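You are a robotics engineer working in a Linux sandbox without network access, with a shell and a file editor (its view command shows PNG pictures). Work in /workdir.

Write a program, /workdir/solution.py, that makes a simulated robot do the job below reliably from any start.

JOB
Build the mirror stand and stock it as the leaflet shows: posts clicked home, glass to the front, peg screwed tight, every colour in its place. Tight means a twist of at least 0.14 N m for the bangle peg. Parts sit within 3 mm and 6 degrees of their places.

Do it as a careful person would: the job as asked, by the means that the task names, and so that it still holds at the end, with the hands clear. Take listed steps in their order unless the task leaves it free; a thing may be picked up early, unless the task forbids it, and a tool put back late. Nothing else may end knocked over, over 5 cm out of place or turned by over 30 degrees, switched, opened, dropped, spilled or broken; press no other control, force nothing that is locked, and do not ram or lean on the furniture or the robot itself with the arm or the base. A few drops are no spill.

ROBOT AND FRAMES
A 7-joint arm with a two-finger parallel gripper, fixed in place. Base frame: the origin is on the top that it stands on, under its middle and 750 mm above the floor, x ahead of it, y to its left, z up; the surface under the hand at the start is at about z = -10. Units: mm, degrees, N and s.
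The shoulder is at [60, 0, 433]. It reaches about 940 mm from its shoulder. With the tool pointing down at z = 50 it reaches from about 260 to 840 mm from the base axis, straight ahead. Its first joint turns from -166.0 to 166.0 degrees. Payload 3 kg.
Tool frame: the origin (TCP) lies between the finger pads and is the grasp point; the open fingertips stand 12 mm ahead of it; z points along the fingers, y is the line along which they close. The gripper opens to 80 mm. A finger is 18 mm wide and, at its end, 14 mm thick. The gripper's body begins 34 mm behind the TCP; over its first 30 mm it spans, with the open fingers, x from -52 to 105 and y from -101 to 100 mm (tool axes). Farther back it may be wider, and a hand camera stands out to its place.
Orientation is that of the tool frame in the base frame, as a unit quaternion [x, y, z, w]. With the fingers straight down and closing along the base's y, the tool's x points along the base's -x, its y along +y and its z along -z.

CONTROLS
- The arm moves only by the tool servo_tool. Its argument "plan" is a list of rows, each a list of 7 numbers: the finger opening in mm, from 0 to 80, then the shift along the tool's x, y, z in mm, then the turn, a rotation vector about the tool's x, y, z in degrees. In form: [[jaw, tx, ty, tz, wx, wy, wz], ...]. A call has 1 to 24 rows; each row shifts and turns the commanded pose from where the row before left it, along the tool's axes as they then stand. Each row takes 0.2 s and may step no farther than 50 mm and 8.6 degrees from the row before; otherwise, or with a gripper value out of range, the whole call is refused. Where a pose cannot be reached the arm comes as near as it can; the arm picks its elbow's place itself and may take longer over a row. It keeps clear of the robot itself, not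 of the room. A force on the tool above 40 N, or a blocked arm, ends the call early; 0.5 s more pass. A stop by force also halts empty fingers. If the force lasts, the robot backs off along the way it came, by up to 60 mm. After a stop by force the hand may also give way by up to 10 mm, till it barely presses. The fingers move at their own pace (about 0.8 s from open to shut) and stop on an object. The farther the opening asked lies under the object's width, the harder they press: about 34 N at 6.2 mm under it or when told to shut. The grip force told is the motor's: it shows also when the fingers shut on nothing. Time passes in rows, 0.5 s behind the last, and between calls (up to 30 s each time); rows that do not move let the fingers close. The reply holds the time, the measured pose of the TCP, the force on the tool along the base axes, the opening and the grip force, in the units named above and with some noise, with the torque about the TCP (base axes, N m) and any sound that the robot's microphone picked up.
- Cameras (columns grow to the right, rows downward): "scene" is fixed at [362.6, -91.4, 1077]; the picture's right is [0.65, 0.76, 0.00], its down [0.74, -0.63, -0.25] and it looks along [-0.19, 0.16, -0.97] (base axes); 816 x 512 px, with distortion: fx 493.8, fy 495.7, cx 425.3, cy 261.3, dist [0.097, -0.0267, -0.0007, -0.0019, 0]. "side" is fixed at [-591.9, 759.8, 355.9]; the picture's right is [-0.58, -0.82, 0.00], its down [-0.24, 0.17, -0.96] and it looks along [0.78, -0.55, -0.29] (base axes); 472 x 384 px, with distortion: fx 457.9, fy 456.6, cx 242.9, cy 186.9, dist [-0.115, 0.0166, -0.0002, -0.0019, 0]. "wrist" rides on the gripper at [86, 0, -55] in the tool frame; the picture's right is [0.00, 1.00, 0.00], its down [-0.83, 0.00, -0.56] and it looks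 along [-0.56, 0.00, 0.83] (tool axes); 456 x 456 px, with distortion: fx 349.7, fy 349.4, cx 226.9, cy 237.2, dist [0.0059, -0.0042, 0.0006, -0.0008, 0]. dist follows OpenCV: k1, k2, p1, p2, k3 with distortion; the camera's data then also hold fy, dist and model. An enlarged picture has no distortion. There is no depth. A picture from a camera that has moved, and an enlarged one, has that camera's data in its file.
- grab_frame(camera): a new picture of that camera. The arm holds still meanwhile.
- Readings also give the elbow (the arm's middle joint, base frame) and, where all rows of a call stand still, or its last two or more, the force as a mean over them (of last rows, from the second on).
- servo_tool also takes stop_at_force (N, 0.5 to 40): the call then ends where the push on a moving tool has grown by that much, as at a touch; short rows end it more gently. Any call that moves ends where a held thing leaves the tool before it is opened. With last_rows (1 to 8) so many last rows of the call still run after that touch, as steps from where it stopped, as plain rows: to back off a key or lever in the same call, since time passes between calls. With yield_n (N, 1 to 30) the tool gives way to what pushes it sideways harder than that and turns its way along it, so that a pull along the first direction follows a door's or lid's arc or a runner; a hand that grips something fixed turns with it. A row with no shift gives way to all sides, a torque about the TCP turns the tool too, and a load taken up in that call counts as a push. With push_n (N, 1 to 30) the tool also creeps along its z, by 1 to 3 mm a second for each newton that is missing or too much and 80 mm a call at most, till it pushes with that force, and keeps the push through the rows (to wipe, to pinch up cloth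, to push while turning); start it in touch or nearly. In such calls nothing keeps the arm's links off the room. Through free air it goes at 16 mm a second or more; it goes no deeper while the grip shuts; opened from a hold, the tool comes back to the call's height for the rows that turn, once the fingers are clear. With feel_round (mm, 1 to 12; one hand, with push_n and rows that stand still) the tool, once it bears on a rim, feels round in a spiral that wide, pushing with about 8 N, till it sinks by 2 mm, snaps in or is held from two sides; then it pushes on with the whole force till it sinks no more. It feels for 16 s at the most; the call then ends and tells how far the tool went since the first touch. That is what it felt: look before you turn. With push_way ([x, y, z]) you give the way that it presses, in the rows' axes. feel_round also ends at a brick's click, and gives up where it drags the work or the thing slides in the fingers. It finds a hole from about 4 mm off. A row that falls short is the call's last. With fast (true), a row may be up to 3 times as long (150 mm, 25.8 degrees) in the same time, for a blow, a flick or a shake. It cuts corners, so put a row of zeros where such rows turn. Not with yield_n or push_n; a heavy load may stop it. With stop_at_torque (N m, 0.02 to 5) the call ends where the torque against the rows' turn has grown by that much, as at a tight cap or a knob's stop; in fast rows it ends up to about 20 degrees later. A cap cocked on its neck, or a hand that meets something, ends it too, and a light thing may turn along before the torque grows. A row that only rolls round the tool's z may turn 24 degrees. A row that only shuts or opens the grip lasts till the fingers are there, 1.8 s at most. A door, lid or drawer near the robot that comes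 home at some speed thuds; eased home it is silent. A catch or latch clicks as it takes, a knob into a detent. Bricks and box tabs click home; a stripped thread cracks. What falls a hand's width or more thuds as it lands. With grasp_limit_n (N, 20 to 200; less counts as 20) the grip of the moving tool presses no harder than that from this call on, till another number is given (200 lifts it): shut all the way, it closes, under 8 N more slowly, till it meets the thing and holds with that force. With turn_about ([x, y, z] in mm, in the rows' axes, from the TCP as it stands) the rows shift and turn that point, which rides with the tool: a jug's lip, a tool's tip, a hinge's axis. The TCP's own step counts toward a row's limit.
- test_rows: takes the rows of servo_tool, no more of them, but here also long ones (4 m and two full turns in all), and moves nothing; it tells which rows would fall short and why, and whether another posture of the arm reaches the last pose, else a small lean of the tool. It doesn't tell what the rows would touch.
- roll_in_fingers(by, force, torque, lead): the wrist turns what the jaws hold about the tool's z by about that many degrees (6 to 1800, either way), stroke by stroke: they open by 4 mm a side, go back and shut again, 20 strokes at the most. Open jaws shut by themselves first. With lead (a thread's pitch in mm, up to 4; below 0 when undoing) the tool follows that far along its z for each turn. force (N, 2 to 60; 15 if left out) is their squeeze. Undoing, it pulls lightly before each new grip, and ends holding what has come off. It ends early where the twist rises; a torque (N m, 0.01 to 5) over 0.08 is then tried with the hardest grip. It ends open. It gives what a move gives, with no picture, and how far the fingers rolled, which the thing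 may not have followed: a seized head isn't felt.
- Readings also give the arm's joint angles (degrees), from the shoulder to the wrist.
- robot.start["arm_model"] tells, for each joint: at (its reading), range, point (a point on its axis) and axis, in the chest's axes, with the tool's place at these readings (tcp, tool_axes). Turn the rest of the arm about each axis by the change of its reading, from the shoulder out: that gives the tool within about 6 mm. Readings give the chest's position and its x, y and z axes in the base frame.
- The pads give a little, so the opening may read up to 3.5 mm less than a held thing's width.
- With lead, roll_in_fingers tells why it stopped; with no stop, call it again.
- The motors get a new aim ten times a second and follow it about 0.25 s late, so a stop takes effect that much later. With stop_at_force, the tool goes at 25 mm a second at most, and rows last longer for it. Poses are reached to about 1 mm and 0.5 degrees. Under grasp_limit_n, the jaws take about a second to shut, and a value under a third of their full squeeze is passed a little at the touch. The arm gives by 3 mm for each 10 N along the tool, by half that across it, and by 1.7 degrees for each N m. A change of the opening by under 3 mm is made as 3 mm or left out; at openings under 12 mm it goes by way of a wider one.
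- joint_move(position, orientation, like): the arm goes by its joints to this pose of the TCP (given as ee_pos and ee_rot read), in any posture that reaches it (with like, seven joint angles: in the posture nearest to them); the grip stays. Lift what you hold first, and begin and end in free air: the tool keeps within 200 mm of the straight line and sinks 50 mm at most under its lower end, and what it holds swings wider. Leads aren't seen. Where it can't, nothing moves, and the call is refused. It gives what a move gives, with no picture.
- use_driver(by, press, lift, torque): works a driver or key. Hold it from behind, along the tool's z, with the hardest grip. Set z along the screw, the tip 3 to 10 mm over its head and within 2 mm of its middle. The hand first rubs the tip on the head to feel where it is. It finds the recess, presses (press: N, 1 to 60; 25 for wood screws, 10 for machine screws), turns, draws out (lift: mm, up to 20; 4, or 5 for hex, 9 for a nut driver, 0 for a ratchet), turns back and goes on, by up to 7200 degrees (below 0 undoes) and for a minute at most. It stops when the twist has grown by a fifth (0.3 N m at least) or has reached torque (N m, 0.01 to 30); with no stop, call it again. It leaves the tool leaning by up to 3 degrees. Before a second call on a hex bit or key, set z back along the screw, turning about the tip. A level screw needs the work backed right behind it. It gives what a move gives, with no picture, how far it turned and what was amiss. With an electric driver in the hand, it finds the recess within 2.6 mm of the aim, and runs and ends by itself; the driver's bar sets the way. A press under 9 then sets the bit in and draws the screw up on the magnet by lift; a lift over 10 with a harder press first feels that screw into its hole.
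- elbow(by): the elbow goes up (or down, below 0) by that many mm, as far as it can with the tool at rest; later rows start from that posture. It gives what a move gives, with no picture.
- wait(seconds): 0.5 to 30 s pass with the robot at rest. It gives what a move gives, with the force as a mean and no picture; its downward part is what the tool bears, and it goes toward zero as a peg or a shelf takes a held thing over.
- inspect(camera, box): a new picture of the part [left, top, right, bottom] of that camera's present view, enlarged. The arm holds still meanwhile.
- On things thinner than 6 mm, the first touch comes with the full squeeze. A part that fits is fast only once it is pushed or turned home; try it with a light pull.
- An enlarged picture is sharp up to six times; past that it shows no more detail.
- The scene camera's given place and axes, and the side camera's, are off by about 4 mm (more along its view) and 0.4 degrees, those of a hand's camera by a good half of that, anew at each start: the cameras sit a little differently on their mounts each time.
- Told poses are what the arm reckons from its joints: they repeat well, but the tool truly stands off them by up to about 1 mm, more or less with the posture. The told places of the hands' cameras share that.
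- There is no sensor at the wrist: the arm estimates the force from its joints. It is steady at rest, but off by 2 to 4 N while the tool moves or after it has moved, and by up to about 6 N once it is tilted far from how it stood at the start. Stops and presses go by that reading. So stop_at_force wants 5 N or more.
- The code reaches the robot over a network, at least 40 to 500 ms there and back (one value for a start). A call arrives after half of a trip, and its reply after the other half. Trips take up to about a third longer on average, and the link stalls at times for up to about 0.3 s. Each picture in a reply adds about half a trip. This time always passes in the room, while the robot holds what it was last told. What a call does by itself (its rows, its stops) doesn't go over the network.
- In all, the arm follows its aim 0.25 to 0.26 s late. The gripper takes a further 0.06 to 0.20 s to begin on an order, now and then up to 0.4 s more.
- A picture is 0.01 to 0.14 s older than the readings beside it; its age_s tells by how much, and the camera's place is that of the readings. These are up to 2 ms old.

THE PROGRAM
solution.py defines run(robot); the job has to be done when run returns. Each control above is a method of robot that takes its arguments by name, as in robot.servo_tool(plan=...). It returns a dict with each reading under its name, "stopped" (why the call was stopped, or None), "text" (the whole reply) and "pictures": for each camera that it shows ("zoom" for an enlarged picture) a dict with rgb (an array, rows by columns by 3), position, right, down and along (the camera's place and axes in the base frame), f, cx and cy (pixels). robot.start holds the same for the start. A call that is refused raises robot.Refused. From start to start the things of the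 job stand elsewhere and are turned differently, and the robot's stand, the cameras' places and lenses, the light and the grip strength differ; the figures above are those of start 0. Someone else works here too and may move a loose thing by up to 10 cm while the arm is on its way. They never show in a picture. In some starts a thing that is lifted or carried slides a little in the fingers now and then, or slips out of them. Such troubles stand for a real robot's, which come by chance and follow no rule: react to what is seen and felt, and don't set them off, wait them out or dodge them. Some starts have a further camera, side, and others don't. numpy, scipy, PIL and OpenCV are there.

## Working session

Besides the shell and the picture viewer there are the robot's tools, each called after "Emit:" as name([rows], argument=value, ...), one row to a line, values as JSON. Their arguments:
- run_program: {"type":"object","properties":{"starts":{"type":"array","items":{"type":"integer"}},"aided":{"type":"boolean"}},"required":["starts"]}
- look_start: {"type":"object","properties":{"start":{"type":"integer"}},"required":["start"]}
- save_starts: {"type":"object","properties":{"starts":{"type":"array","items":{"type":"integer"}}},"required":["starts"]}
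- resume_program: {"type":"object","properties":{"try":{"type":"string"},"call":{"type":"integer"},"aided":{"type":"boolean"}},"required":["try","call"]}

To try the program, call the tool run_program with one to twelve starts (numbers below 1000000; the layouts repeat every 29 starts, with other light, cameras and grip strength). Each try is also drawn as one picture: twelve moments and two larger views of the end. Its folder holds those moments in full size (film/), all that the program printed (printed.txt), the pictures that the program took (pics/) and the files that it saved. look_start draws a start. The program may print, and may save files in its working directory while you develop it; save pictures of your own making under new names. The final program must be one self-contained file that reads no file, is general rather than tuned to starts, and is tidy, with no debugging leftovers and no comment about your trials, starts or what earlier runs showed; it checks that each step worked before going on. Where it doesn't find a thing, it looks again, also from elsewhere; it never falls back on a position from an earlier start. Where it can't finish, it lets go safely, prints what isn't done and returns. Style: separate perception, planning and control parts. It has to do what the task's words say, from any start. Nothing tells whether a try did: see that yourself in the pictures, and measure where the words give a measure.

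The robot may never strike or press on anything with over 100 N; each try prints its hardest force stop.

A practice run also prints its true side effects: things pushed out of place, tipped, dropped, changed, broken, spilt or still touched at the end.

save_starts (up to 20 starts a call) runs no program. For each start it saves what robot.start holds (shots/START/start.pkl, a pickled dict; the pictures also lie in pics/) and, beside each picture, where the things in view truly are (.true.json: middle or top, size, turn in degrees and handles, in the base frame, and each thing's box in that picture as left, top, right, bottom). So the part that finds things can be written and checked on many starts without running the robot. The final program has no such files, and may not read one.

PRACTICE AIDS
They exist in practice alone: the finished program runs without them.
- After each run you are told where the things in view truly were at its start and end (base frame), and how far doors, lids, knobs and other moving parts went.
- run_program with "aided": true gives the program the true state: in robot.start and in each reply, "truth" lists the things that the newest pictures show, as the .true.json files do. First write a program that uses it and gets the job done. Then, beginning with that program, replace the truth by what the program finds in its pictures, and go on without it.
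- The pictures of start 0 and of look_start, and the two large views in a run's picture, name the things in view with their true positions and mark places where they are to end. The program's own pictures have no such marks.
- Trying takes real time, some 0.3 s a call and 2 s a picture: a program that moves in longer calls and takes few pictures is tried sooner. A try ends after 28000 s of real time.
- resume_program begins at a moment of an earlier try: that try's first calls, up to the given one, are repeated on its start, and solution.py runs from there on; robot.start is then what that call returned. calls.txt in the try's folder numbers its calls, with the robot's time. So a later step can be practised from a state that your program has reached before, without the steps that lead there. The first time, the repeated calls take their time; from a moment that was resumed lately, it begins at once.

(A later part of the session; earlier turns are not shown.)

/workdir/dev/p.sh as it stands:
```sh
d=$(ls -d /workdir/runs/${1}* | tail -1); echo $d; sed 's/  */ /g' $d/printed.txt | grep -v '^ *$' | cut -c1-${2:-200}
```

```bash
cd /workdir; cat dev/parts/20_kit.py
```

```text
# ============================================================== the kit's shapes


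# Each colour is a stretch in the plane of log(red / green) and log(green / blue), as against
# white: its two ends and its width, then its least and greatest log brightness.
COLOURS = {
    "red": ((0.7, 0.22), (1.6, -0.2), 0.17, -3, 1), "pink": ((0.45, -0.02), (0.52, -0.22), 0.075, -0.9, 1),
    "orange": ((0.53, 0.55), (0.62, 0.95), 0.065, -1.2, 1), "purple": ((0.32, -0.3), (0.52, -0.85), 0.09, -3, -0.2),
    "teal": ((-0.2, 0.1), (-1.0, -0.03), 0.1, -3, 1), "yellow": ((0.2, 0.58), (0.22, 1.4), 0.06, -3, 1),
    "gold": ((0.33, 0.55), (0.45, 1.35), 0.08, -3, 1), "walnut": ((0.27, 0.18), (0.42, 0.45), 0.045, -3, -0.35),
    "bristle": ((0.2, 0.1), (0.28, 0.18), 0.04, -1.4, -0.15), "bamboo": ((0.2, 0.31), (0.26, 0.41), 0.04, -1.6, 0.1),
    "cream": ((0.055, 0.085), (0.12, 0.17), 0.03, -1.1, 1), "white": ((0.0, 0.0), (0.07, 0.06), 0.04, -0.7, 1),
    "black": ((0.02, -0.03), (0.1, 0.07), 0.07, -5, -0.7)}
OWN = "own"  # stands for the colour that a part's name gives
CREAM = {np.inf: "cream"}


class Shape:
    """What is known of a rigid thing: its edges, the boxes that it fills and its colours."""

    def __init__(self, edges, boxes=Boxes(), profile=None):
        self.edges, self.boxes = edges, boxes
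        self.profile = None if profile is None else np.array(profile, float)
        self.heart, self.spots, self.bands, self.band_axis = edges.points.mean(0), np.zeros((0, 3)), {}, 2

    def painted(self, heart, bands, axis=2, spots=None):
        """The shape with colours that each reach up to a level along an axis; the plainest shows round its heart."""
        if spots is None:
            corners = self.boxes.corners()
            spots = np.random.default_rng(0).uniform(corners.min(0), corners.max(0), (900, 3))
            spots[::3] = heart + 9 * np.random.default_rng(0).uniform(-1, 1, (300, 3))
            spots = spots[self.boxes.grown(-2.3).distance(spots) == 0][:60]
        self.heart, self.spots, self.bands, self.band_axis = np.array(heart, float), np.array(spots, float), bands, axis
        return self

    def colours_at(self, points, own):
        names = np.array([own if name == OWN else name for name in self.bands.values()])
        return names[np.searchsorted(list(self.bands), points[:, self.band_axis])]

    def visible(self, eye):
        """The edge samples that an eye, given in the shape's frame, can see."""
        rows = self.edges.facing(eye)
        if self.profile is None:
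            return rows[~self.boxes.grown(-1.0).hide(rows[:, :3], eye)]
        ray = rows[:, None, :3] + unit(eye - rows[:, None, :3]) * np.arange(2.0, 120, 3)[:, None]
        radius = np.interp(ray[..., 2], self.profile[:, 1], self.profile[:, 0], 0, 0)
        return rows[~(norm(ray[..., :2]) < radius - 0.4).any(1)]

    @classmethod
    def turned(cls, profile, drums, step=3.0, soft=()):
        boxes = sum((Boxes.drum(*drum) for drum in drums), Boxes())
        return cls(Edges.lathe(profile, step, soft), boxes, profile)


# The board's frame lies in the middle of its top: x to the right, y to the back.
BOARD_HALF, BOARD_THICKNESS = (170, 75), 21.0
MORTISES = ((-88, 55), (88, 55))
STUD = (125, -25)
STUD_HEIGHT, STUD_COLLAR, STUD_PITCH, STUD_TURNS = 13.0, 1.5, 1.15, 3
HOLDER_POCKET = (-135, -22)
RACK_POCKET = (-32, -35)
WELLS = {"teal nail polish": (62, -48), "yellow nail polish": (62, 0)}
POCKET_DEPTH = 11.0
SOCKETS = {"red lipstick": -49.5, "pink lipstick": -16.5, "orange lipstick": 16.5, "purple lipstick": 49.5}
SOCKET_DEPTH = 24.0
BRUSH_HOLES = {"black powder brush": 20, "white blusher brush": -20}
BRUSH_HOLE_DEPTH = 41.0
TENON, POST_TOP, PIN_TOP = 12.0, 138.0, 148.0
CHAMFER = 0.7

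# A tray's frame lies in the middle of its floor, turned about like the board's.
TRAY_HALF = (115, 135)
TRAY_FLOOR, TRAY_RIM = 6.0, 4.0
POST_STANDS = ((0, -5), (-60, -5))
MIRROR_STAND = (0, 95)
RAIL_STAND = (0, -90, 8)
BRUSH_STANDS = {"black powder brush": (-75, 90), "white blusher brush": (-20, 90)}
POST_STAND_HEIGHT, MIRROR_STAND_HEIGHT, BRUSH_STAND_HEIGHT = 24.0, 32.0, 32.0

# The leaflet's frame lies in the middle of its lower edge, z up along the sheet.
LEAFLET_PLACE = pose(0, 160, -BOARD_THICKNESS) @ turn(x=-30)  # about, in the board's frame
LEAFLET_SIZE = (420, 302)
LEAFLET_PANEL = (57, 194.5, 18.4, 78.4)  # the brown picture of the board from above


def board_shape():
    edges = Edges.rectangle(170, 75, 0, trim=14, step=6)
    holes = Edges.rectangle(68.3, 18.35, 0, hole=True).at(pose(*RACK_POCKET))
    holes += Edges.rectangle(18.35, 40.3, 0, hole=True).at(pose(*HOLDER_POCKET))
    for xy in MORTISES:
        holes += Edges.rectangle(6.15, 9.15, 0, hole=True, step=1.5).at(pose(*xy))
    for xy in WELLS.values():
        holes += Edges.circle(14.3, 0, step=2.5).at(pose(*xy))
    boxes = Boxes.spans((-170, 170, -75, 75, -BOARD_THICKNESS, 0)) + Boxes.drum(4, 0, STUD_HEIGHT, *STUD)
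    return Shape(edges + holes.at(pose(z=-CHAMFER)), boxes)


def tray_shape(fittings):
    x, y = TRAY_HALF
    edges = Edges.rectangle(x, y, TRAY_RIM, trim=14, step=6) + Edges.rectangle(x, y, -TRAY_FLOOR, -UP, trim=14, step=6)
    spans = [(-x, x, -y, y, -TRAY_FLOOR, 0)]
    for s in (-1, 1):
        spans += [(s * x, s * (x - 4.5), -y + 4, y - 4, 0, TRAY_RIM), (-x + 4, x - 4, s * y, s * (y - 4.5), 0, TRAY_RIM)]
    spans += [(cx - hx, cx + hx, cy - hy, cy + hy, 0, h) for cx, cy, hx, hy, h in fittings]
    spots = [(a * (x - 4), b * (y - 4), 0) for a in np.linspace(-1, 1, 7) for b in np.linspace(-1, 1, 7)]
    return Shape(edges.outline(), Boxes.spans(*spans)).painted((0, 0, 0), {np.inf: "bamboo"}, spots=spots)


def leaflet_shape():
    w, h = LEAFLET_SIZE[0] / 2, LEAFLET_SIZE[1]
    front, edges = (0, -1, 0), Edges()
    for (x0, x1, z0, z1), step in (((-w, w, 5, h), 30), (LEAFLET_PANEL, 4)):
        corners = [(x0, 0, z0), (x1, 0, z0), (x1, 0, z1), (x0, 0, z1), (x0, 0, z0)]
        edges = sum((Edges.line(a, b, front, front, step, trim=5) for a, b in zip(corners, corners[1:])), edges)
    spots = [(x, 0, z) for x in range(62, 191, 16) for z in (22, 62, 72, 108)]
    shape = Shape(edges, Boxes.spans((-w, w, 0, 6, 0, h), (-w + 30, w - 30, 0, 130, 0, h - 60)))
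    return shape.painted((126, 0, 65), {80: "walnut", np.inf: "white"}, spots=spots)


def post_shape():
    edges = Edges.lathe([(3.35, POST_TOP - 2), (3.35, PIN_TOP - 3.5), (2.05, PIN_TOP - 0.2)], 1.5, soft=(1,))
    edges += Edges.block(6, 9, 0, TENON - 1).rounded(0.8)
    boxes = Boxes.spans((-5.5, 5.5, -8.5, 8.5, 0, POST_TOP - 2), (-3.5, 3.5, -3.5, 3.5, POST_TOP - 4, PIN_TOP))
    for s in (-1, 1):
        edges += Edges.block(10.8, 3.7, TENON - 0.6, POST_TOP - 1.3, 2.5).rounded(1.7).at(pose(y=s * 7.25))
        boxes += Boxes.spans((-11, 11, s * 3.4, s * 11, TENON, POST_TOP))
    return Shape(edges, boxes).painted((0, 0, 74), {POST_TOP + 0.5: "walnut", np.inf: "gold"})


def block_shape(hx, hy, h, rounding, step, extra=Edges()):
    return Shape(Edges.block(hx, hy, 0, h, step).rounded(rounding) + extra, Boxes.spans((-hx, hx, -hy, hy, 0, h)))


def copies(edges, places):
    return sum((edges.at(pose(*xy)) for xy in places), Edges())


def rack_shape():
    sockets = copies(Edges.rectangle(9.8, 9.8, 28 - CHAMFER, hole=True), [(x, 0) for x in SOCKETS.values()])
    shape = block_shape(68, 18, 28, 1.5, 4, sockets)
    walls = [(x - 6.7, x + 6.7) for x in (-33, 0, 33)] + [(-68, -59.3), (59.3, 68)]
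    shape.boxes = Boxes.spans((-68, 68, 9.8, 18, 0, 28), (-68, 68, -18, -9.8, 0, 28), *[(*x, -18, 18, 0, 28) for x in walls])
    return shape.painted((0, 0, 24), CREAM)


def bangle_shape():
    edges = Edges.circle(27, 16, step=2.5) + Edges.circle(30, 16, n2=(1, 0), step=2.5).rounded(1.4)
    boxes = Boxes([pose(yaw=a) @ pose(28, 0, 8) for a in range(0, 360, 30)], [(2, 8, 8)] * 12)
    return Shape(edges, boxes)


def brush_shape(head):
    profile = [(5.1, 0), (6.6, 71), (7, 89), (head - 0.2, 111), (0.8 * head, 120.3)]
    drums = [(6.7, 0, 91), ((7 + head) / 2, 91, 102), (head - 1, 102, 117), (0.8 * head, 117, 122)]
    return Shape.turned(profile, drums, 2.5, soft=(3,)).painted((0, 0, 109), {71: OWN, 89: "gold", np.inf: "bristle"})


def peg_shape():
    shape = Shape.turned([(20, 0), (20, 40), (17, 48), (10, 52)], [(20, 0, 47), (14, 47, 52)], soft=(1, 2, 3))
    shape.edges += Edges.circle(5, 0, (0, -1), (0, -1), 2)
    return shape.painted((0, 0, 26), CREAM)


def holder_shape():
    holes = copies(Edges.circle(6.9, 45 - CHAMFER, step=1.5), [(0, y) for y in BRUSH_HOLES.values()])
    return block_shape(18, 40, 45, 1.5, 3, holes).painted((0, 0, 30), CREAM)


def rail_shape():
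    holes = copies(Edges.circle(3.7, 12, step=1.2), [(x, 0) for x, _ in MORTISES])
    return block_shape(102, 11, 12, 1.2, 5, holes).painted((0, 0, 6), {np.inf: "walnut"})


def mirror_shape():
    return block_shape(82, 3, 124, 0.5, 4).painted((0, 0, 62), {-2.9: "glass", np.inf: "cream"}, axis=1)


def lipstick_shape():
    shape = block_shape(9.5, 9.5, 72, 1.5, 2.5, Edges.rectangle(9.4, 9.4, 24, step=2.5, trim=2))
    return shape.painted((0, 0, 64), {24: "gold", np.inf: OWN})


def polish_shape():
    shape = Shape.turned([(13.9, 0), (13.9, 29), (8.1, 36), (7.1, 66)], [(14, 0, 33), (7.5, 33, 66)], 2.5)
    return shape.painted((0, 0, 22), {36: OWN, np.inf: "white"})


def finger_marks():
    """The edges of the open fingers' pads, in the tool's frame."""
    x, tip, heel, side = 8.8, 9.55, -5.4, (1, 0, 0)
    edges = Edges()
    for s in (-1, 1):
        for a, b in (((x, 41, tip), (x, 49, tip)), ((x, 41, heel), (x, 47, heel)), ((-x, 41, heel), (-x, 47, heel)),
                     ((x, 49.15, 9), (x, 49.15, -5)), ((-7, 48.2, heel), (6, 48.2, heel))):
            edges += Edges.line(np.multiply(a, (1, s, 1)), np.multiply(b, (1, s, 1)), side, side, 0.4, trim=0.5)
    return Shape(edges)


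BOARD = board_shape()
PARTS_TRAY = tray_shape([(*xy, 15, 15, POST_STAND_HEIGHT) for xy in POST_STANDS]
                        + [(x, MIRROR_STAND[1], 9, 12, MIRROR_STAND_HEIGHT) for x in (-55, 55)]
                        + [(x, RAIL_STAND[1], 5, 25, RAIL_STAND[2]) for x in (-50, 50)])
STOCK_TRAY = tray_shape([(*xy, 11, 11, BRUSH_STAND_HEIGHT) for xy in BRUSH_STANDS.values()])
LEAFLET = leaflet_shape()
FINGER_MARKS = finger_marks()
ROOM = Boxes.spans((-1500, 1500, -1500, 500, -100, 0), (-1500, 1500, 370, 500, 0, 1500))  # table and wall behind the board

# The robot's stand and trunk in the base frame, and its hand in the tool's frame.
STAND = Boxes.spans((-196, 147, -130, 215, 70, 100)) + Boxes.drum(118, -20, 70) + Boxes.drum(28, 100, 1300, -159, 175)
TRUNK = Boxes.spans((-95, 105, -92, 92, 100, 118)) + Boxes.drum(70, 100, 240, 60, 0) + Boxes.drum(58, 240, 500, 60, 0)
CAMERA = pose(84.9, -0.8, -54.4) @ turn(y=-34.21) @ pose(yaw=90)  # the wrist camera as told, in the tool's frame
PALM = (Boxes.spans((-14, 14, -101, 100, -40, -34), (-20, 20, -102, 101, -60, -38), (-24, 24, -104, 102, -100, -60),
                    (-53, -24, -15, 15, -100, -50), (-32, 32, -105, 92, -135, -98), (72, 106, -15, 15, -80, -47))
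        + Boxes.drum(45, -165, -98) + Boxes([pose(55, 0, -83) @ turn(y=-24)], [(36, 5, 6)]))


def finger_boxes(opening, closed=None):
    """The fingers at an opening, or all that they sweep from there to a narrower one."""
    inner, outer = (opening if closed is None else closed) / 2, opening / 2
    spans = []
    for s in (-1, 1):
        spans += [(-6.5, 6.5, s * inner, s * (outer + 14), 9, 12), (-8.8, 8.8, s * inner, s * (outer + 14), -7, 9.5),
                  (-10, 10, s * (inner + 8), s * (outer + 21), -18, -7),
                  (-11, 11, s * (inner + 8), s * (outer + 28), -34, -18)]
    return Boxes.spans(*spans)


DOWN = np.diag([-1.0, 1.0, -1.0, 1.0])
PAD_MIDDLE = 3.0  # the pads' two grooves cross this far ahead of the TCP


class Grasp:
    """A way to hold a thing: the tool's pose in the thing's frame, the width there and a cost."""

    def __init__(self, T, width, cost=0.0):
        self.T, self.width, self.cost, self.family = T, width, cost, None
        self.lean = angle_between(T[:3, 2], -UP)


def grasps(points, yaws, leans, width, roll=0):
    """Grasps with the hand at each yaw and leaning either way, at points (toward the camera, across, height, cost)."""
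    return [Grasp(pose(yaw=yaw) @ pose(-p[0], *p[1:3]) @ turn(x=roll) @ DOWN @ turn(y=lean) @ pose(z=-PAD_MIDDLE),
                  width, p[3] + abs(lean) / 30)
            for p in points for yaw in yaws for lean in {s * a for a in leans for s in (1, -1)}]


class Kind:
    """A sort of loose part.  Its frame lies in the middle of its foot as it stands in place.

    It looks the same after a turn by symmetry (0: round), comes to rest in one of the attitudes
    on a level top, and sits as deep as stand in its holder on the tray.
    """

    def __init__(self, shape, height, symmetry, attitudes, ways_to_hold, stand=0.0):
        self.shape, self.height, self.stand = shape, height, stand
        self.attitudes = [raised(A, -shape.edges.at(A).points[:, 2].min(initial=0)) for A in attitudes]
        clear = box_clearance(PALM, [grasp.T for grasp in ways_to_hold], shape.boxes) > 1.5
        self.grasps = list(itertools.compress(ways_to_hold, clear))
        self.round = symmetry == 0
        self.turns = range(0, 360, symmetry or 15)
        self.middle = np.array([0, 0, height / 2])
        spins = np.array([pose(yaw=a) for a in self.turns])
        for grasp in self.grasps:  # grasps that the symmetry makes alike share a family
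            grasp.family = min(T.tobytes() for T in np.rint(100 * spins @ grasp.T + 0.01).astype(int))

    def aligned(self, T, like):
        """Of the poses that look the same as T, the one nearest to another."""
        D = inv(T) @ like
        yaw = np.degrees(np.arctan2(D[1, 0] - D[0, 1], D[0, 0] + D[1, 1]))
        return T @ pose(yaw=yaw if self.round else yaw - wrap(yaw, self.turns.step))

    def misfit(self, T, wanted):
        """How far a part's middle is from where it is wanted, and by what angle it is off."""
        middle = pose(*self.middle)
        return apart(T @ middle, self.aligned(wanted, T) @ middle)


UPRIGHT, ON_SIDE, ON_BACK = pose(), turn(y=90), turn(x=90)
HALVES, CROSSWISE, QUARTERS, ALL_ROUND = (0, 180), (90, 270), (0, 90, 180, 270), range(0, 360, 15)
LEANS = (0, 7, 14, 22, 30, 40, 50)

POST = Kind(post_shape(), PIN_TOP, 180, (ON_SIDE, ON_BACK), grasps([(0, 0, 122, 0)], HALVES, LEANS, 22)
            + grasps([(0, 0, 122, 3)], CROSSWISE, LEANS, 22), POST_STAND_HEIGHT)
MIRROR = Kind(mirror_shape(), 124, 360, (),
              grasps([(x, 0, z, abs(x - 15) / 10 + (z - 102) / 30) for x in (0, -15, 15, 30) for z in (102, 113)],
                     HALVES, (0, 10, 20, 25, 30, 35), 6), MIRROR_STAND_HEIGHT)
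RAIL = Kind(rail_shape(), 12, 180, (UPRIGHT, ON_BACK),
            grasps([(x, 0, z, abs(x - 25) / 15 + (z - 6) / 10) for x in (0, -25, 25, -70, 70, -93, 93) for z in (6, 10.5)],
                   HALVES, LEANS + (56,), 22))
PEG = Kind(peg_shape(), 52, 0, (UPRIGHT, ON_SIDE), grasps([(0, 0, 30, 0)], ALL_ROUND, (0, 35, 40, 45, 50), 39)
           + grasps([(0, 0, 24, -2)], ALL_ROUND, (70, 90, 110), 39)
           + sum((grasps([(0, 0, 26, 3)], ALL_ROUND, (0,), 52, roll) for roll in (-90, 90)), []))
HOLDER = Kind(holder_shape(), 45, 180, (UPRIGHT, ON_SIDE, ON_BACK),
              grasps([(x, 0, z, abs(x) / 15 + (z - 36) / 10) for x in (0, -15, 15, -30, 30) for z in (36, 44)],
                     CROSSWISE, LEANS + (60,), 36))
RACK = Kind(rack_shape(), 28, 180, (UPRIGHT, ON_BACK),
            grasps([(x, 0, z, abs(x) / 20 + (z - 22) / 10) for x in (0, -20, 20, -40, 40, -58, 58) for z in (22, 28)],
                   HALVES, LEANS, 36)
            + [grasp for x, wall in ((0, 13.4), (-33, 13.4), (33, 13.4), (-63.65, 8.7), (63.65, 8.7))
               for z, leans in ((22, (0,)), (28, (0, 5)), (30.5, (0, 8, 14)))
               for grasp in grasps([(0, x, z, abs(x) / 20 + (z - 22) / 3)], CROSSWISE, leans, wall)])
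LIPSTICK = Kind(lipstick_shape(), 72, 90, (UPRIGHT, ON_SIDE),
                grasps([(0, 0, 62, 0), (0, 0, 68, 0.3)], QUARTERS, LEANS, 19))
POLISH = Kind(polish_shape(), 66, 0, (UPRIGHT, ON_SIDE),
              grasps([(0, 0, 57, 0)], ALL_ROUND, (0, 45), 14) + grasps([(0, 0, 57, 2)], ALL_ROUND, (11, 20, 32), 14))
BANGLE = Kind(bangle_shape(), 16, 0, (UPRIGHT,), grasps([(0, 0, 12, 0), (0, 0, 15, 0.4)], ALL_ROUND, (0, 15, 30, 45), 60))
BY_HANDLE = (grasps([(0, 0, z, abs(z - 75) / 30) for z in (80, 65, 50)], ALL_ROUND, (45,), 13)
             + grasps([(0, 0, z, abs(z - 75) / 30 - 2) for z in range(10, 81, 7)], ALL_ROUND, (90,), 13)
             + grasps([(0, 0, z, abs(z - 75) / 30) for z in (12, 40, 70)], ALL_ROUND, (110, 130), 13))
POWDER_BRUSH = Kind(brush_shape(16), 123, 0, (turn(y=84.5),),
                    grasps([(0, 0, 111, 0)], ALL_ROUND, (0, 60, 90), 30) + BY_HANDLE, BRUSH_STAND_HEIGHT)
BLUSHER_BRUSH = Kind(brush_shape(11), 123, 0, (turn(y=87),),
                     grasps([(0, 0, 111, 0)], ALL_ROUND, (0, 60, 90), 20) + BY_HANDLE, BRUSH_STAND_HEIGHT)

for way in MIRROR.grasps:  # the camera should see past the mirror's end, down to its lower corner
    way.cost += 4 * (abs((way.T @ CAMERA)[0, 3]) < 90)
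for way in POST.grasps + LIPSTICK.grasps + POLISH.grasps + POWDER_BRUSH.grasps + BLUSHER_BRUSH.grasps:
    way.cost += 4 * ramp(norm((way.T @ CAMERA)[:2, 3]), 55, 20)  # and it should see slim things from their side

KINDS = {"first post": POST, "second post": POST, "mirror": MIRROR, "top rail": RAIL, "bangle peg": PEG,
         "brush holder": HOLDER, "lipstick rack": RACK, **dict.fromkeys(SOCKETS, LIPSTICK),
         **dict.fromkeys(WELLS, POLISH), "bangle": BANGLE,
         "black powder brush": POWDER_BRUSH, "white blusher brush": BLUSHER_BRUSH}


class Seat:
    """A place for a part: its pose there, how far above it starts to enter, and how far it may be left to sink."""

    def __init__(self, T, entry=0.0, sink=0.0, press=8.0, threaded=False):
        self.T, self.entry, self.sink, self.press, self.threaded = T, entry, sink, press, threaded
        self.final = False

    def on(self, board):
        seat = copy.copy(self)
        seat.T, seat.final = board @ self.T, True
        return seat


SEATS = {  # in the board's frame
    "first post": Seat(pose(*MORTISES[1], 0.5 - TENON), TENON, press=30),
    "second post": Seat(pose(*MORTISES[0], 0.5 - TENON), TENON, press=30),
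    "mirror": Seat(pose(0, 55, 0.5), POST_TOP - TENON, press=12),
    "top rail": Seat(pose(0, 55, POST_TOP - TENON), PIN_TOP - POST_TOP, press=20),
    "bangle peg": Seat(pose(*STUD, STUD_COLLAR), STUD_HEIGHT - STUD_COLLAR, threaded=True),
    "brush holder": Seat(pose(*HOLDER_POCKET, -POCKET_DEPTH), POCKET_DEPTH, 6),
    "lipstick rack": Seat(pose(*RACK_POCKET, -POCKET_DEPTH), POCKET_DEPTH, 9),
    **{name: Seat(pose(*RACK_POCKET) @ pose(x, 0, 28 - POCKET_DEPTH - SOCKET_DEPTH), SOCKET_DEPTH, 17)
       for name, x in SOCKETS.items()},
    **{name: Seat(pose(*xy, -POCKET_DEPTH), POCKET_DEPTH, 6) for name, xy in WELLS.items()},
    "bangle": Seat(pose(*STUD), 52, 12),
    **{name: Seat(pose(*HOLDER_POCKET) @ pose(0, y, 45 - POCKET_DEPTH - BRUSH_HOLE_DEPTH), BRUSH_HOLE_DEPTH, 26)
       for name, y in BRUSH_HOLES.items()}}
STEPS = (("first post", "second post"), ("mirror",), ("top rail",), ("bangle peg",), ("lipstick rack", "brush holder"),
         tuple(SOCKETS), ("yellow nail polish", "teal nail polish", "bangle"), tuple(BRUSH_HOLES))


class Part:
    def __init__(self, name):
        self.name, self.kind, self.colour = name, KINDS[name], name.split()[0]
        self.T = None  # where it is, if known and not in the hand
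        self.last_place = None  # round where to look for it otherwise
        self.placed = False

    def lose(self):
        self.last_place, self.T, self.placed = self.middle, None, False

    @property
    def middle(self):
        return apply(self.T, self.kind.middle)


class World:
    """Where everything is, as far as it has been seen."""

    def __init__(self):
        self.room = self.board = self.parts_tray = self.stock_tray = self.leaflet = None
        self.parts = {name: Part(name) for name in KINDS}
        self.mishaps = []  # tool poses at which something did not work

    @property
    def table(self):
        return self.board[2, 3] - BOARD_THICKNESS

    def seat(self, part):
        return SEATS[part.name].on(self.board)

    def homes(self, part):
        """The poses that a part would have in the stands on the trays."""
        if part.name in BRUSH_STANDS:
            return [self.stock_tray @ pose(*xy) for xy in BRUSH_STANDS.values()]
        places = {POST: POST_STANDS, RAIL: [RAIL_STAND], MIRROR: [(*MIRROR_STAND, 0, yaw) for yaw in HALVES]}
        return [self.parts_tray @ pose(*place) for place in places.get(part.kind, ())]

    def floor(self, points):
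        """The height of the table, tray or board under each point."""
        z = np.full(len(points), self.table)
        for T, half in ((self.parts_tray, TRAY_HALF), (self.stock_tray, TRAY_HALF), (self.board, BOARD_HALF)):
            z[(abs(apply(inv(T), points)[:, :2]) < half).all(1)] = T[2, 3]
        return z

    def mistrust(self, tool):
        """The cost of a tool pose for being like those that did not work."""
        return sum(4 * ramp(norm(np.divide(apart(tool, T), (60, 60))), 1, 0) for T in self.mishaps)

    def move_board(self, T):
        for part in self.parts.values():
            if part.placed:
                part.T = T @ inv(self.board) @ part.T
        self.board = T

    def over_table(self, points):
        """Which points lie within the spread of things that stand on the table."""
        feet = [apply(T, np.array([(x, y, 0) for x in (-1, 1) for y in (-1, 1)]) * (*TRAY_HALF, 0))
                for T in (self.parts_tray, self.stock_tray)] + [np.zeros((1, 3))]
        hull = cv2.convexHull(np.vstack(feet)[:, :2].astype(np.float32))
        return np.array([cv2.pointPolygonTest(hull, (float(x), float(y)), False) > 0 for x, y, _ in points])

    def fixtures(self):
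        if self.board is None:
            return Boxes()
        if self.leaflet is None:
            leaflet = LEAFLET.boxes.grown((140, 35, 10)).at(self.board @ LEAFLET_PLACE)
        else:
            leaflet = LEAFLET.boxes.at(self.leaflet)
        return (ROOM.at(raised(self.room, self.table - self.room[2, 3])) + BOARD.boxes.at(self.board) + leaflet
                + PARTS_TRAY.boxes.at(self.parts_tray) + STOCK_TRAY.boxes.at(self.stock_tray))

    def assembly(self):
        """The shape of the board with what is fixed on it."""
        fixed = [(p.kind.shape, SEATS[p.name].T) for p in self.parts.values() if p.placed and p.kind in (POST, RACK, HOLDER)]
        return Shape(sum((shape.edges.at(T) for shape, T in fixed), BOARD.edges),
                     sum((shape.boxes.at(T) for shape, T in fixed), BOARD.boxes))

    def loose_on_board(self):
        loose = [p for p in self.parts.values() if p.placed and p.kind not in (POST, RACK, HOLDER)]
        return sum((p.kind.shape.boxes.at(p.T) for p in loose), Boxes())

    def solids(self, *but):
        """The boxes of the parts whose places are known."""
        known = [p for p in self.parts.values() if p.T is not None and p not in but]
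        return sum((p.kind.shape.boxes.at(p.T) for p in known), Boxes())

    def obstacles(self, *but):
        return self.solids(*but) + self.fixtures()
```

```bash
cd /workdir; for s in 3 8; do bash dev/p.sh 027_start$s 170 | grep -E "runs|Setback|TRUE|placed .* False|ENDED|CRASH|refused|again|moved|<" | cut -c1-170; done
```

```text
/workdir/runs/027_start3
[68] < servo_tool {'heard': 'snap'} 
[91] < servo_tool {'heard': 'snap'} 
[208] < servo_tool {} stopped in row 7: the torque grew by the amount asked; the commanded pose is now the measured one
[278] TRUE SLIDE lipstick rack [1.01 0. 9.62]
[327] TRUE SLIDE pink lipstick [ 0.41 0.16 18.1 ]
[349] TRUE SLIDE orange lipstick [ 0.57 -0.42 16.89]
[370] TRUE SLIDE purple lipstick [ 0.41 0.07 17. ]
[402] TRUE SLIDE yellow nail polish [4.26 0.42 0.53]
[457] TRUE SLIDE bangle [-2.47 0.67 11.45]
[500] refused [ 139.1 10.31 -57.52 142.1 -125.96 -15.47 -16.41] [119. 2.9 -35.3 137.4 -84.1 10.7 -16.5]
[501] refused [ 149.99 15.09 -69.85 145.12 -152.95 -32.5 -16.41] [116.1 -1.1 -33.6 160.9 -52.7 -4.3 -93.7]
[502] refused [ 132.08 24.39 -65.6 150.11 -129.14 -29. -52.42] [ 126. -26.9 -49.7 172.6 -41.1 32.4 -138. ]
[505] < test_rows {'would fall short': "row 1, 2, 3 (row 1: the arm would meet the robot's body; short by 11.0 mm and 0.0 degrees; another posture of the arm reaches the 
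Setback: the arm does not reach there
[559] TRUE SLIDE white blusher brush [ 1.26 -0.8 -2.18]
Setback: the white blusher brush does not go into its place
[669] tray moved 0.61 3.36 1.01
Setback: the black powder brush is not to be found
[823] < servo_tool {'out of reach, approached as far as the arm can': 'row 22 (row 22: joint 5, 6, 7 at its end (1 is at the shoulder); short by 7.0 mm and 7.0 degrees)'}
[838] tray moved 0.74 3.04 1.03
[941] tray moved 0.69 3.0 0.0
Setback: the black powder brush is not where it was
Setback: there is no way to move the black powder brush
ENDED 
/workdir/runs/027_start8
[65] TRUE MOVE bangle peg [245.0, 269.0, 26.0] [249.0, 268.0, 25.0] 90 tcp [235.3, 350.6, 129.6]
[76] < servo_tool {'heard': 'snap'} 
[99] < servo_tool {'heard': 'snap'} 
[127] placed mirror False 5.2 0.38
Setback: the bangle peg has shifted
[195] TRUE SLIDE bangle peg [-1.23 -0.19 4.87]
[200] TRUE SLIDE bangle peg [-0.45 -0.9 3.29]
[300] < servo_tool {} stopped in row 3: the torque grew by the amount asked; the commanded pose is now the measured one
[336] TRUE SLIDE lipstick rack [-0.08 0.44 3.8 ]
[361] TRUE SLIDE brush holder [ 0.8 -0.95 6.19]
[431] TRUE SLIDE pink lipstick [-0.22 0.19 16.6 ]
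[464] TRUE SLIDE orange lipstick [ 0.14 0.41 17.3 ]
[488] TRUE SLIDE purple lipstick [-2.95 0.01 0.66]
[504] TRUE SLIDE purple lipstick [-6.97 -0.55 18.01]
[507] placed purple lipstick False 3.82 1.38
Setback: there is no free way for the arm
Setback: there is no free way for the arm
[608] TRUE SLIDE bangle [-2.97 0.39 10.89]
[620] < servo_tool {} stopped in row 2: the held thing left the tool; the commanded pose is now the measured one
Setback: the hand is empty
Setback: there is no free way for the arm
[670] TRUE SLIDE yellow nail polish [5.36 0.21 4.08]
Setback: the white blusher brush is not to be found
ENDED 
```

```bash
cd /workdir; for s in 2 7 17 12; do bash dev/p.sh 027_start$s 170 | grep -E "runs|Setback|TRUE|placed .* False|ENDED|CRASH|refused|again|moved|<" | cut -c1-170; done; ls runs | tail -9;  sed 's/  */ /g' runs/027_start1/printed.txt | grep -E "runs|Setback|TRUE|placed .* False|ENDED|CRASH|refused|again|moved|<" | cut -c1-170
```

```text
/workdir/runs/027_start2
Setback: the first post has shifted
[65] TRUE MOVE bangle peg [250.0, 259.0, 25.0] [254.0, 260.0, 25.0] 90 tcp [268.5, 314.6, 130.5]
[77] < servo_tool {'heard': 'snap'} 
[100] < servo_tool {'heard': 'snap'} 
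Setback: the bangle peg has shifted
[264] < servo_tool {} stopped in row 7: the torque grew by the amount asked; the commanded pose is now the measured one
[269] < servo_tool {} stopped in row 2: the torque grew by the amount asked; the commanded pose is now the measured one
[316] TRUE SLIDE lipstick rack [ 0.39 -0.32 3.9 ]
[330] TRUE MOVE black powder brush [408.0, -245.0, 17.0] [411.0, -219.0, 11.0] 85 tcp [215.8, -435.6, 63.0]
[350] TRUE SLIDE brush holder [-0.89 -0.81 5.61]
[416] TRUE SLIDE pink lipstick [ 0.53 -0.6 17.49]
Setback: the orange lipstick has shifted
[439] < test_rows {'would fall short': "row 24 (row 24: the arm would meet the robot's body; short by 13.0 mm and 0.0 degrees; no clear posture reaches the last pose from
[455] TRUE SLIDE orange lipstick [-0.5 0.42 17.59]
[482] TRUE SLIDE purple lipstick [ 0.35 0.16 17.6 ]
Setback: there is no free way for the arm
Setback: there is no free way for the arm
[602] TRUE SLIDE bangle [0.49 0.01 9. ]
Setback: there is no free way for the arm
Setback: there is no free way for the arm
ENDED 
/workdir/runs/027_start7
[100] < servo_tool {'heard': 'snap'} 
[123] < servo_tool {'heard': 'snap'} 
[151] placed mirror False 5.42 0.32
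Setback: the top rail cannot be put there as it is held
[174] TRUE SLIDE top rail [-1.28 0.5 7.73]
Setback: there is no way to move the top rail
ENDED 
/workdir/runs/027_start17
[68] < servo_tool {'heard': 'snap'} 
[92] < servo_tool {'heard': 'snap'} 
[125] placed mirror False 5.15 0.37
[232] < servo_tool {} stopped in row 7: the torque grew by the amount asked; the commanded pose is now the measured one
[237] < servo_tool {} stopped in row 2: the torque grew by the amount asked; the commanded pose is now the measured one
[285] TRUE SLIDE lipstick rack [-0.38 0.23 4.7 ]
[310] TRUE SLIDE brush holder [-1.02 0.25 6.53]
Setback: there is no free way for the arm
[412] < servo_tool {'out of reach, approached as far as the arm can': "row 1 (row 1: the arm would meet the robot's body; short by 3.0 mm and 0.0 degrees)"} 
[431] < servo_tool {'out of reach, approached as far as the arm can': "row 1 (row 1: the arm would meet the robot's body; short by 3.0 mm and 0.0 degrees)"} 
Setback: there is no free way for the arm
ENDED 
/workdir/runs/027_start12
026_start7
027_start1
027_start10
027_start12
027_start17
027_start2
027_start3
027_start7
027_start8
[63] < servo_tool {} stopped in row 5: the held thing left the tool; the commanded pose is now the measured one
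Setback: the hand is empty
[97] < servo_tool {'heard': 'snap'} 
[121] < servo_tool {'heard': 'snap'} 
[149] placed mirror False 8.83 0.58
[251] < servo_tool {} stopped in row 2: the torque grew by the amount asked; the commanded pose is now the measured one
Setback: there is no way to move the lipstick rack
ENDED 
```

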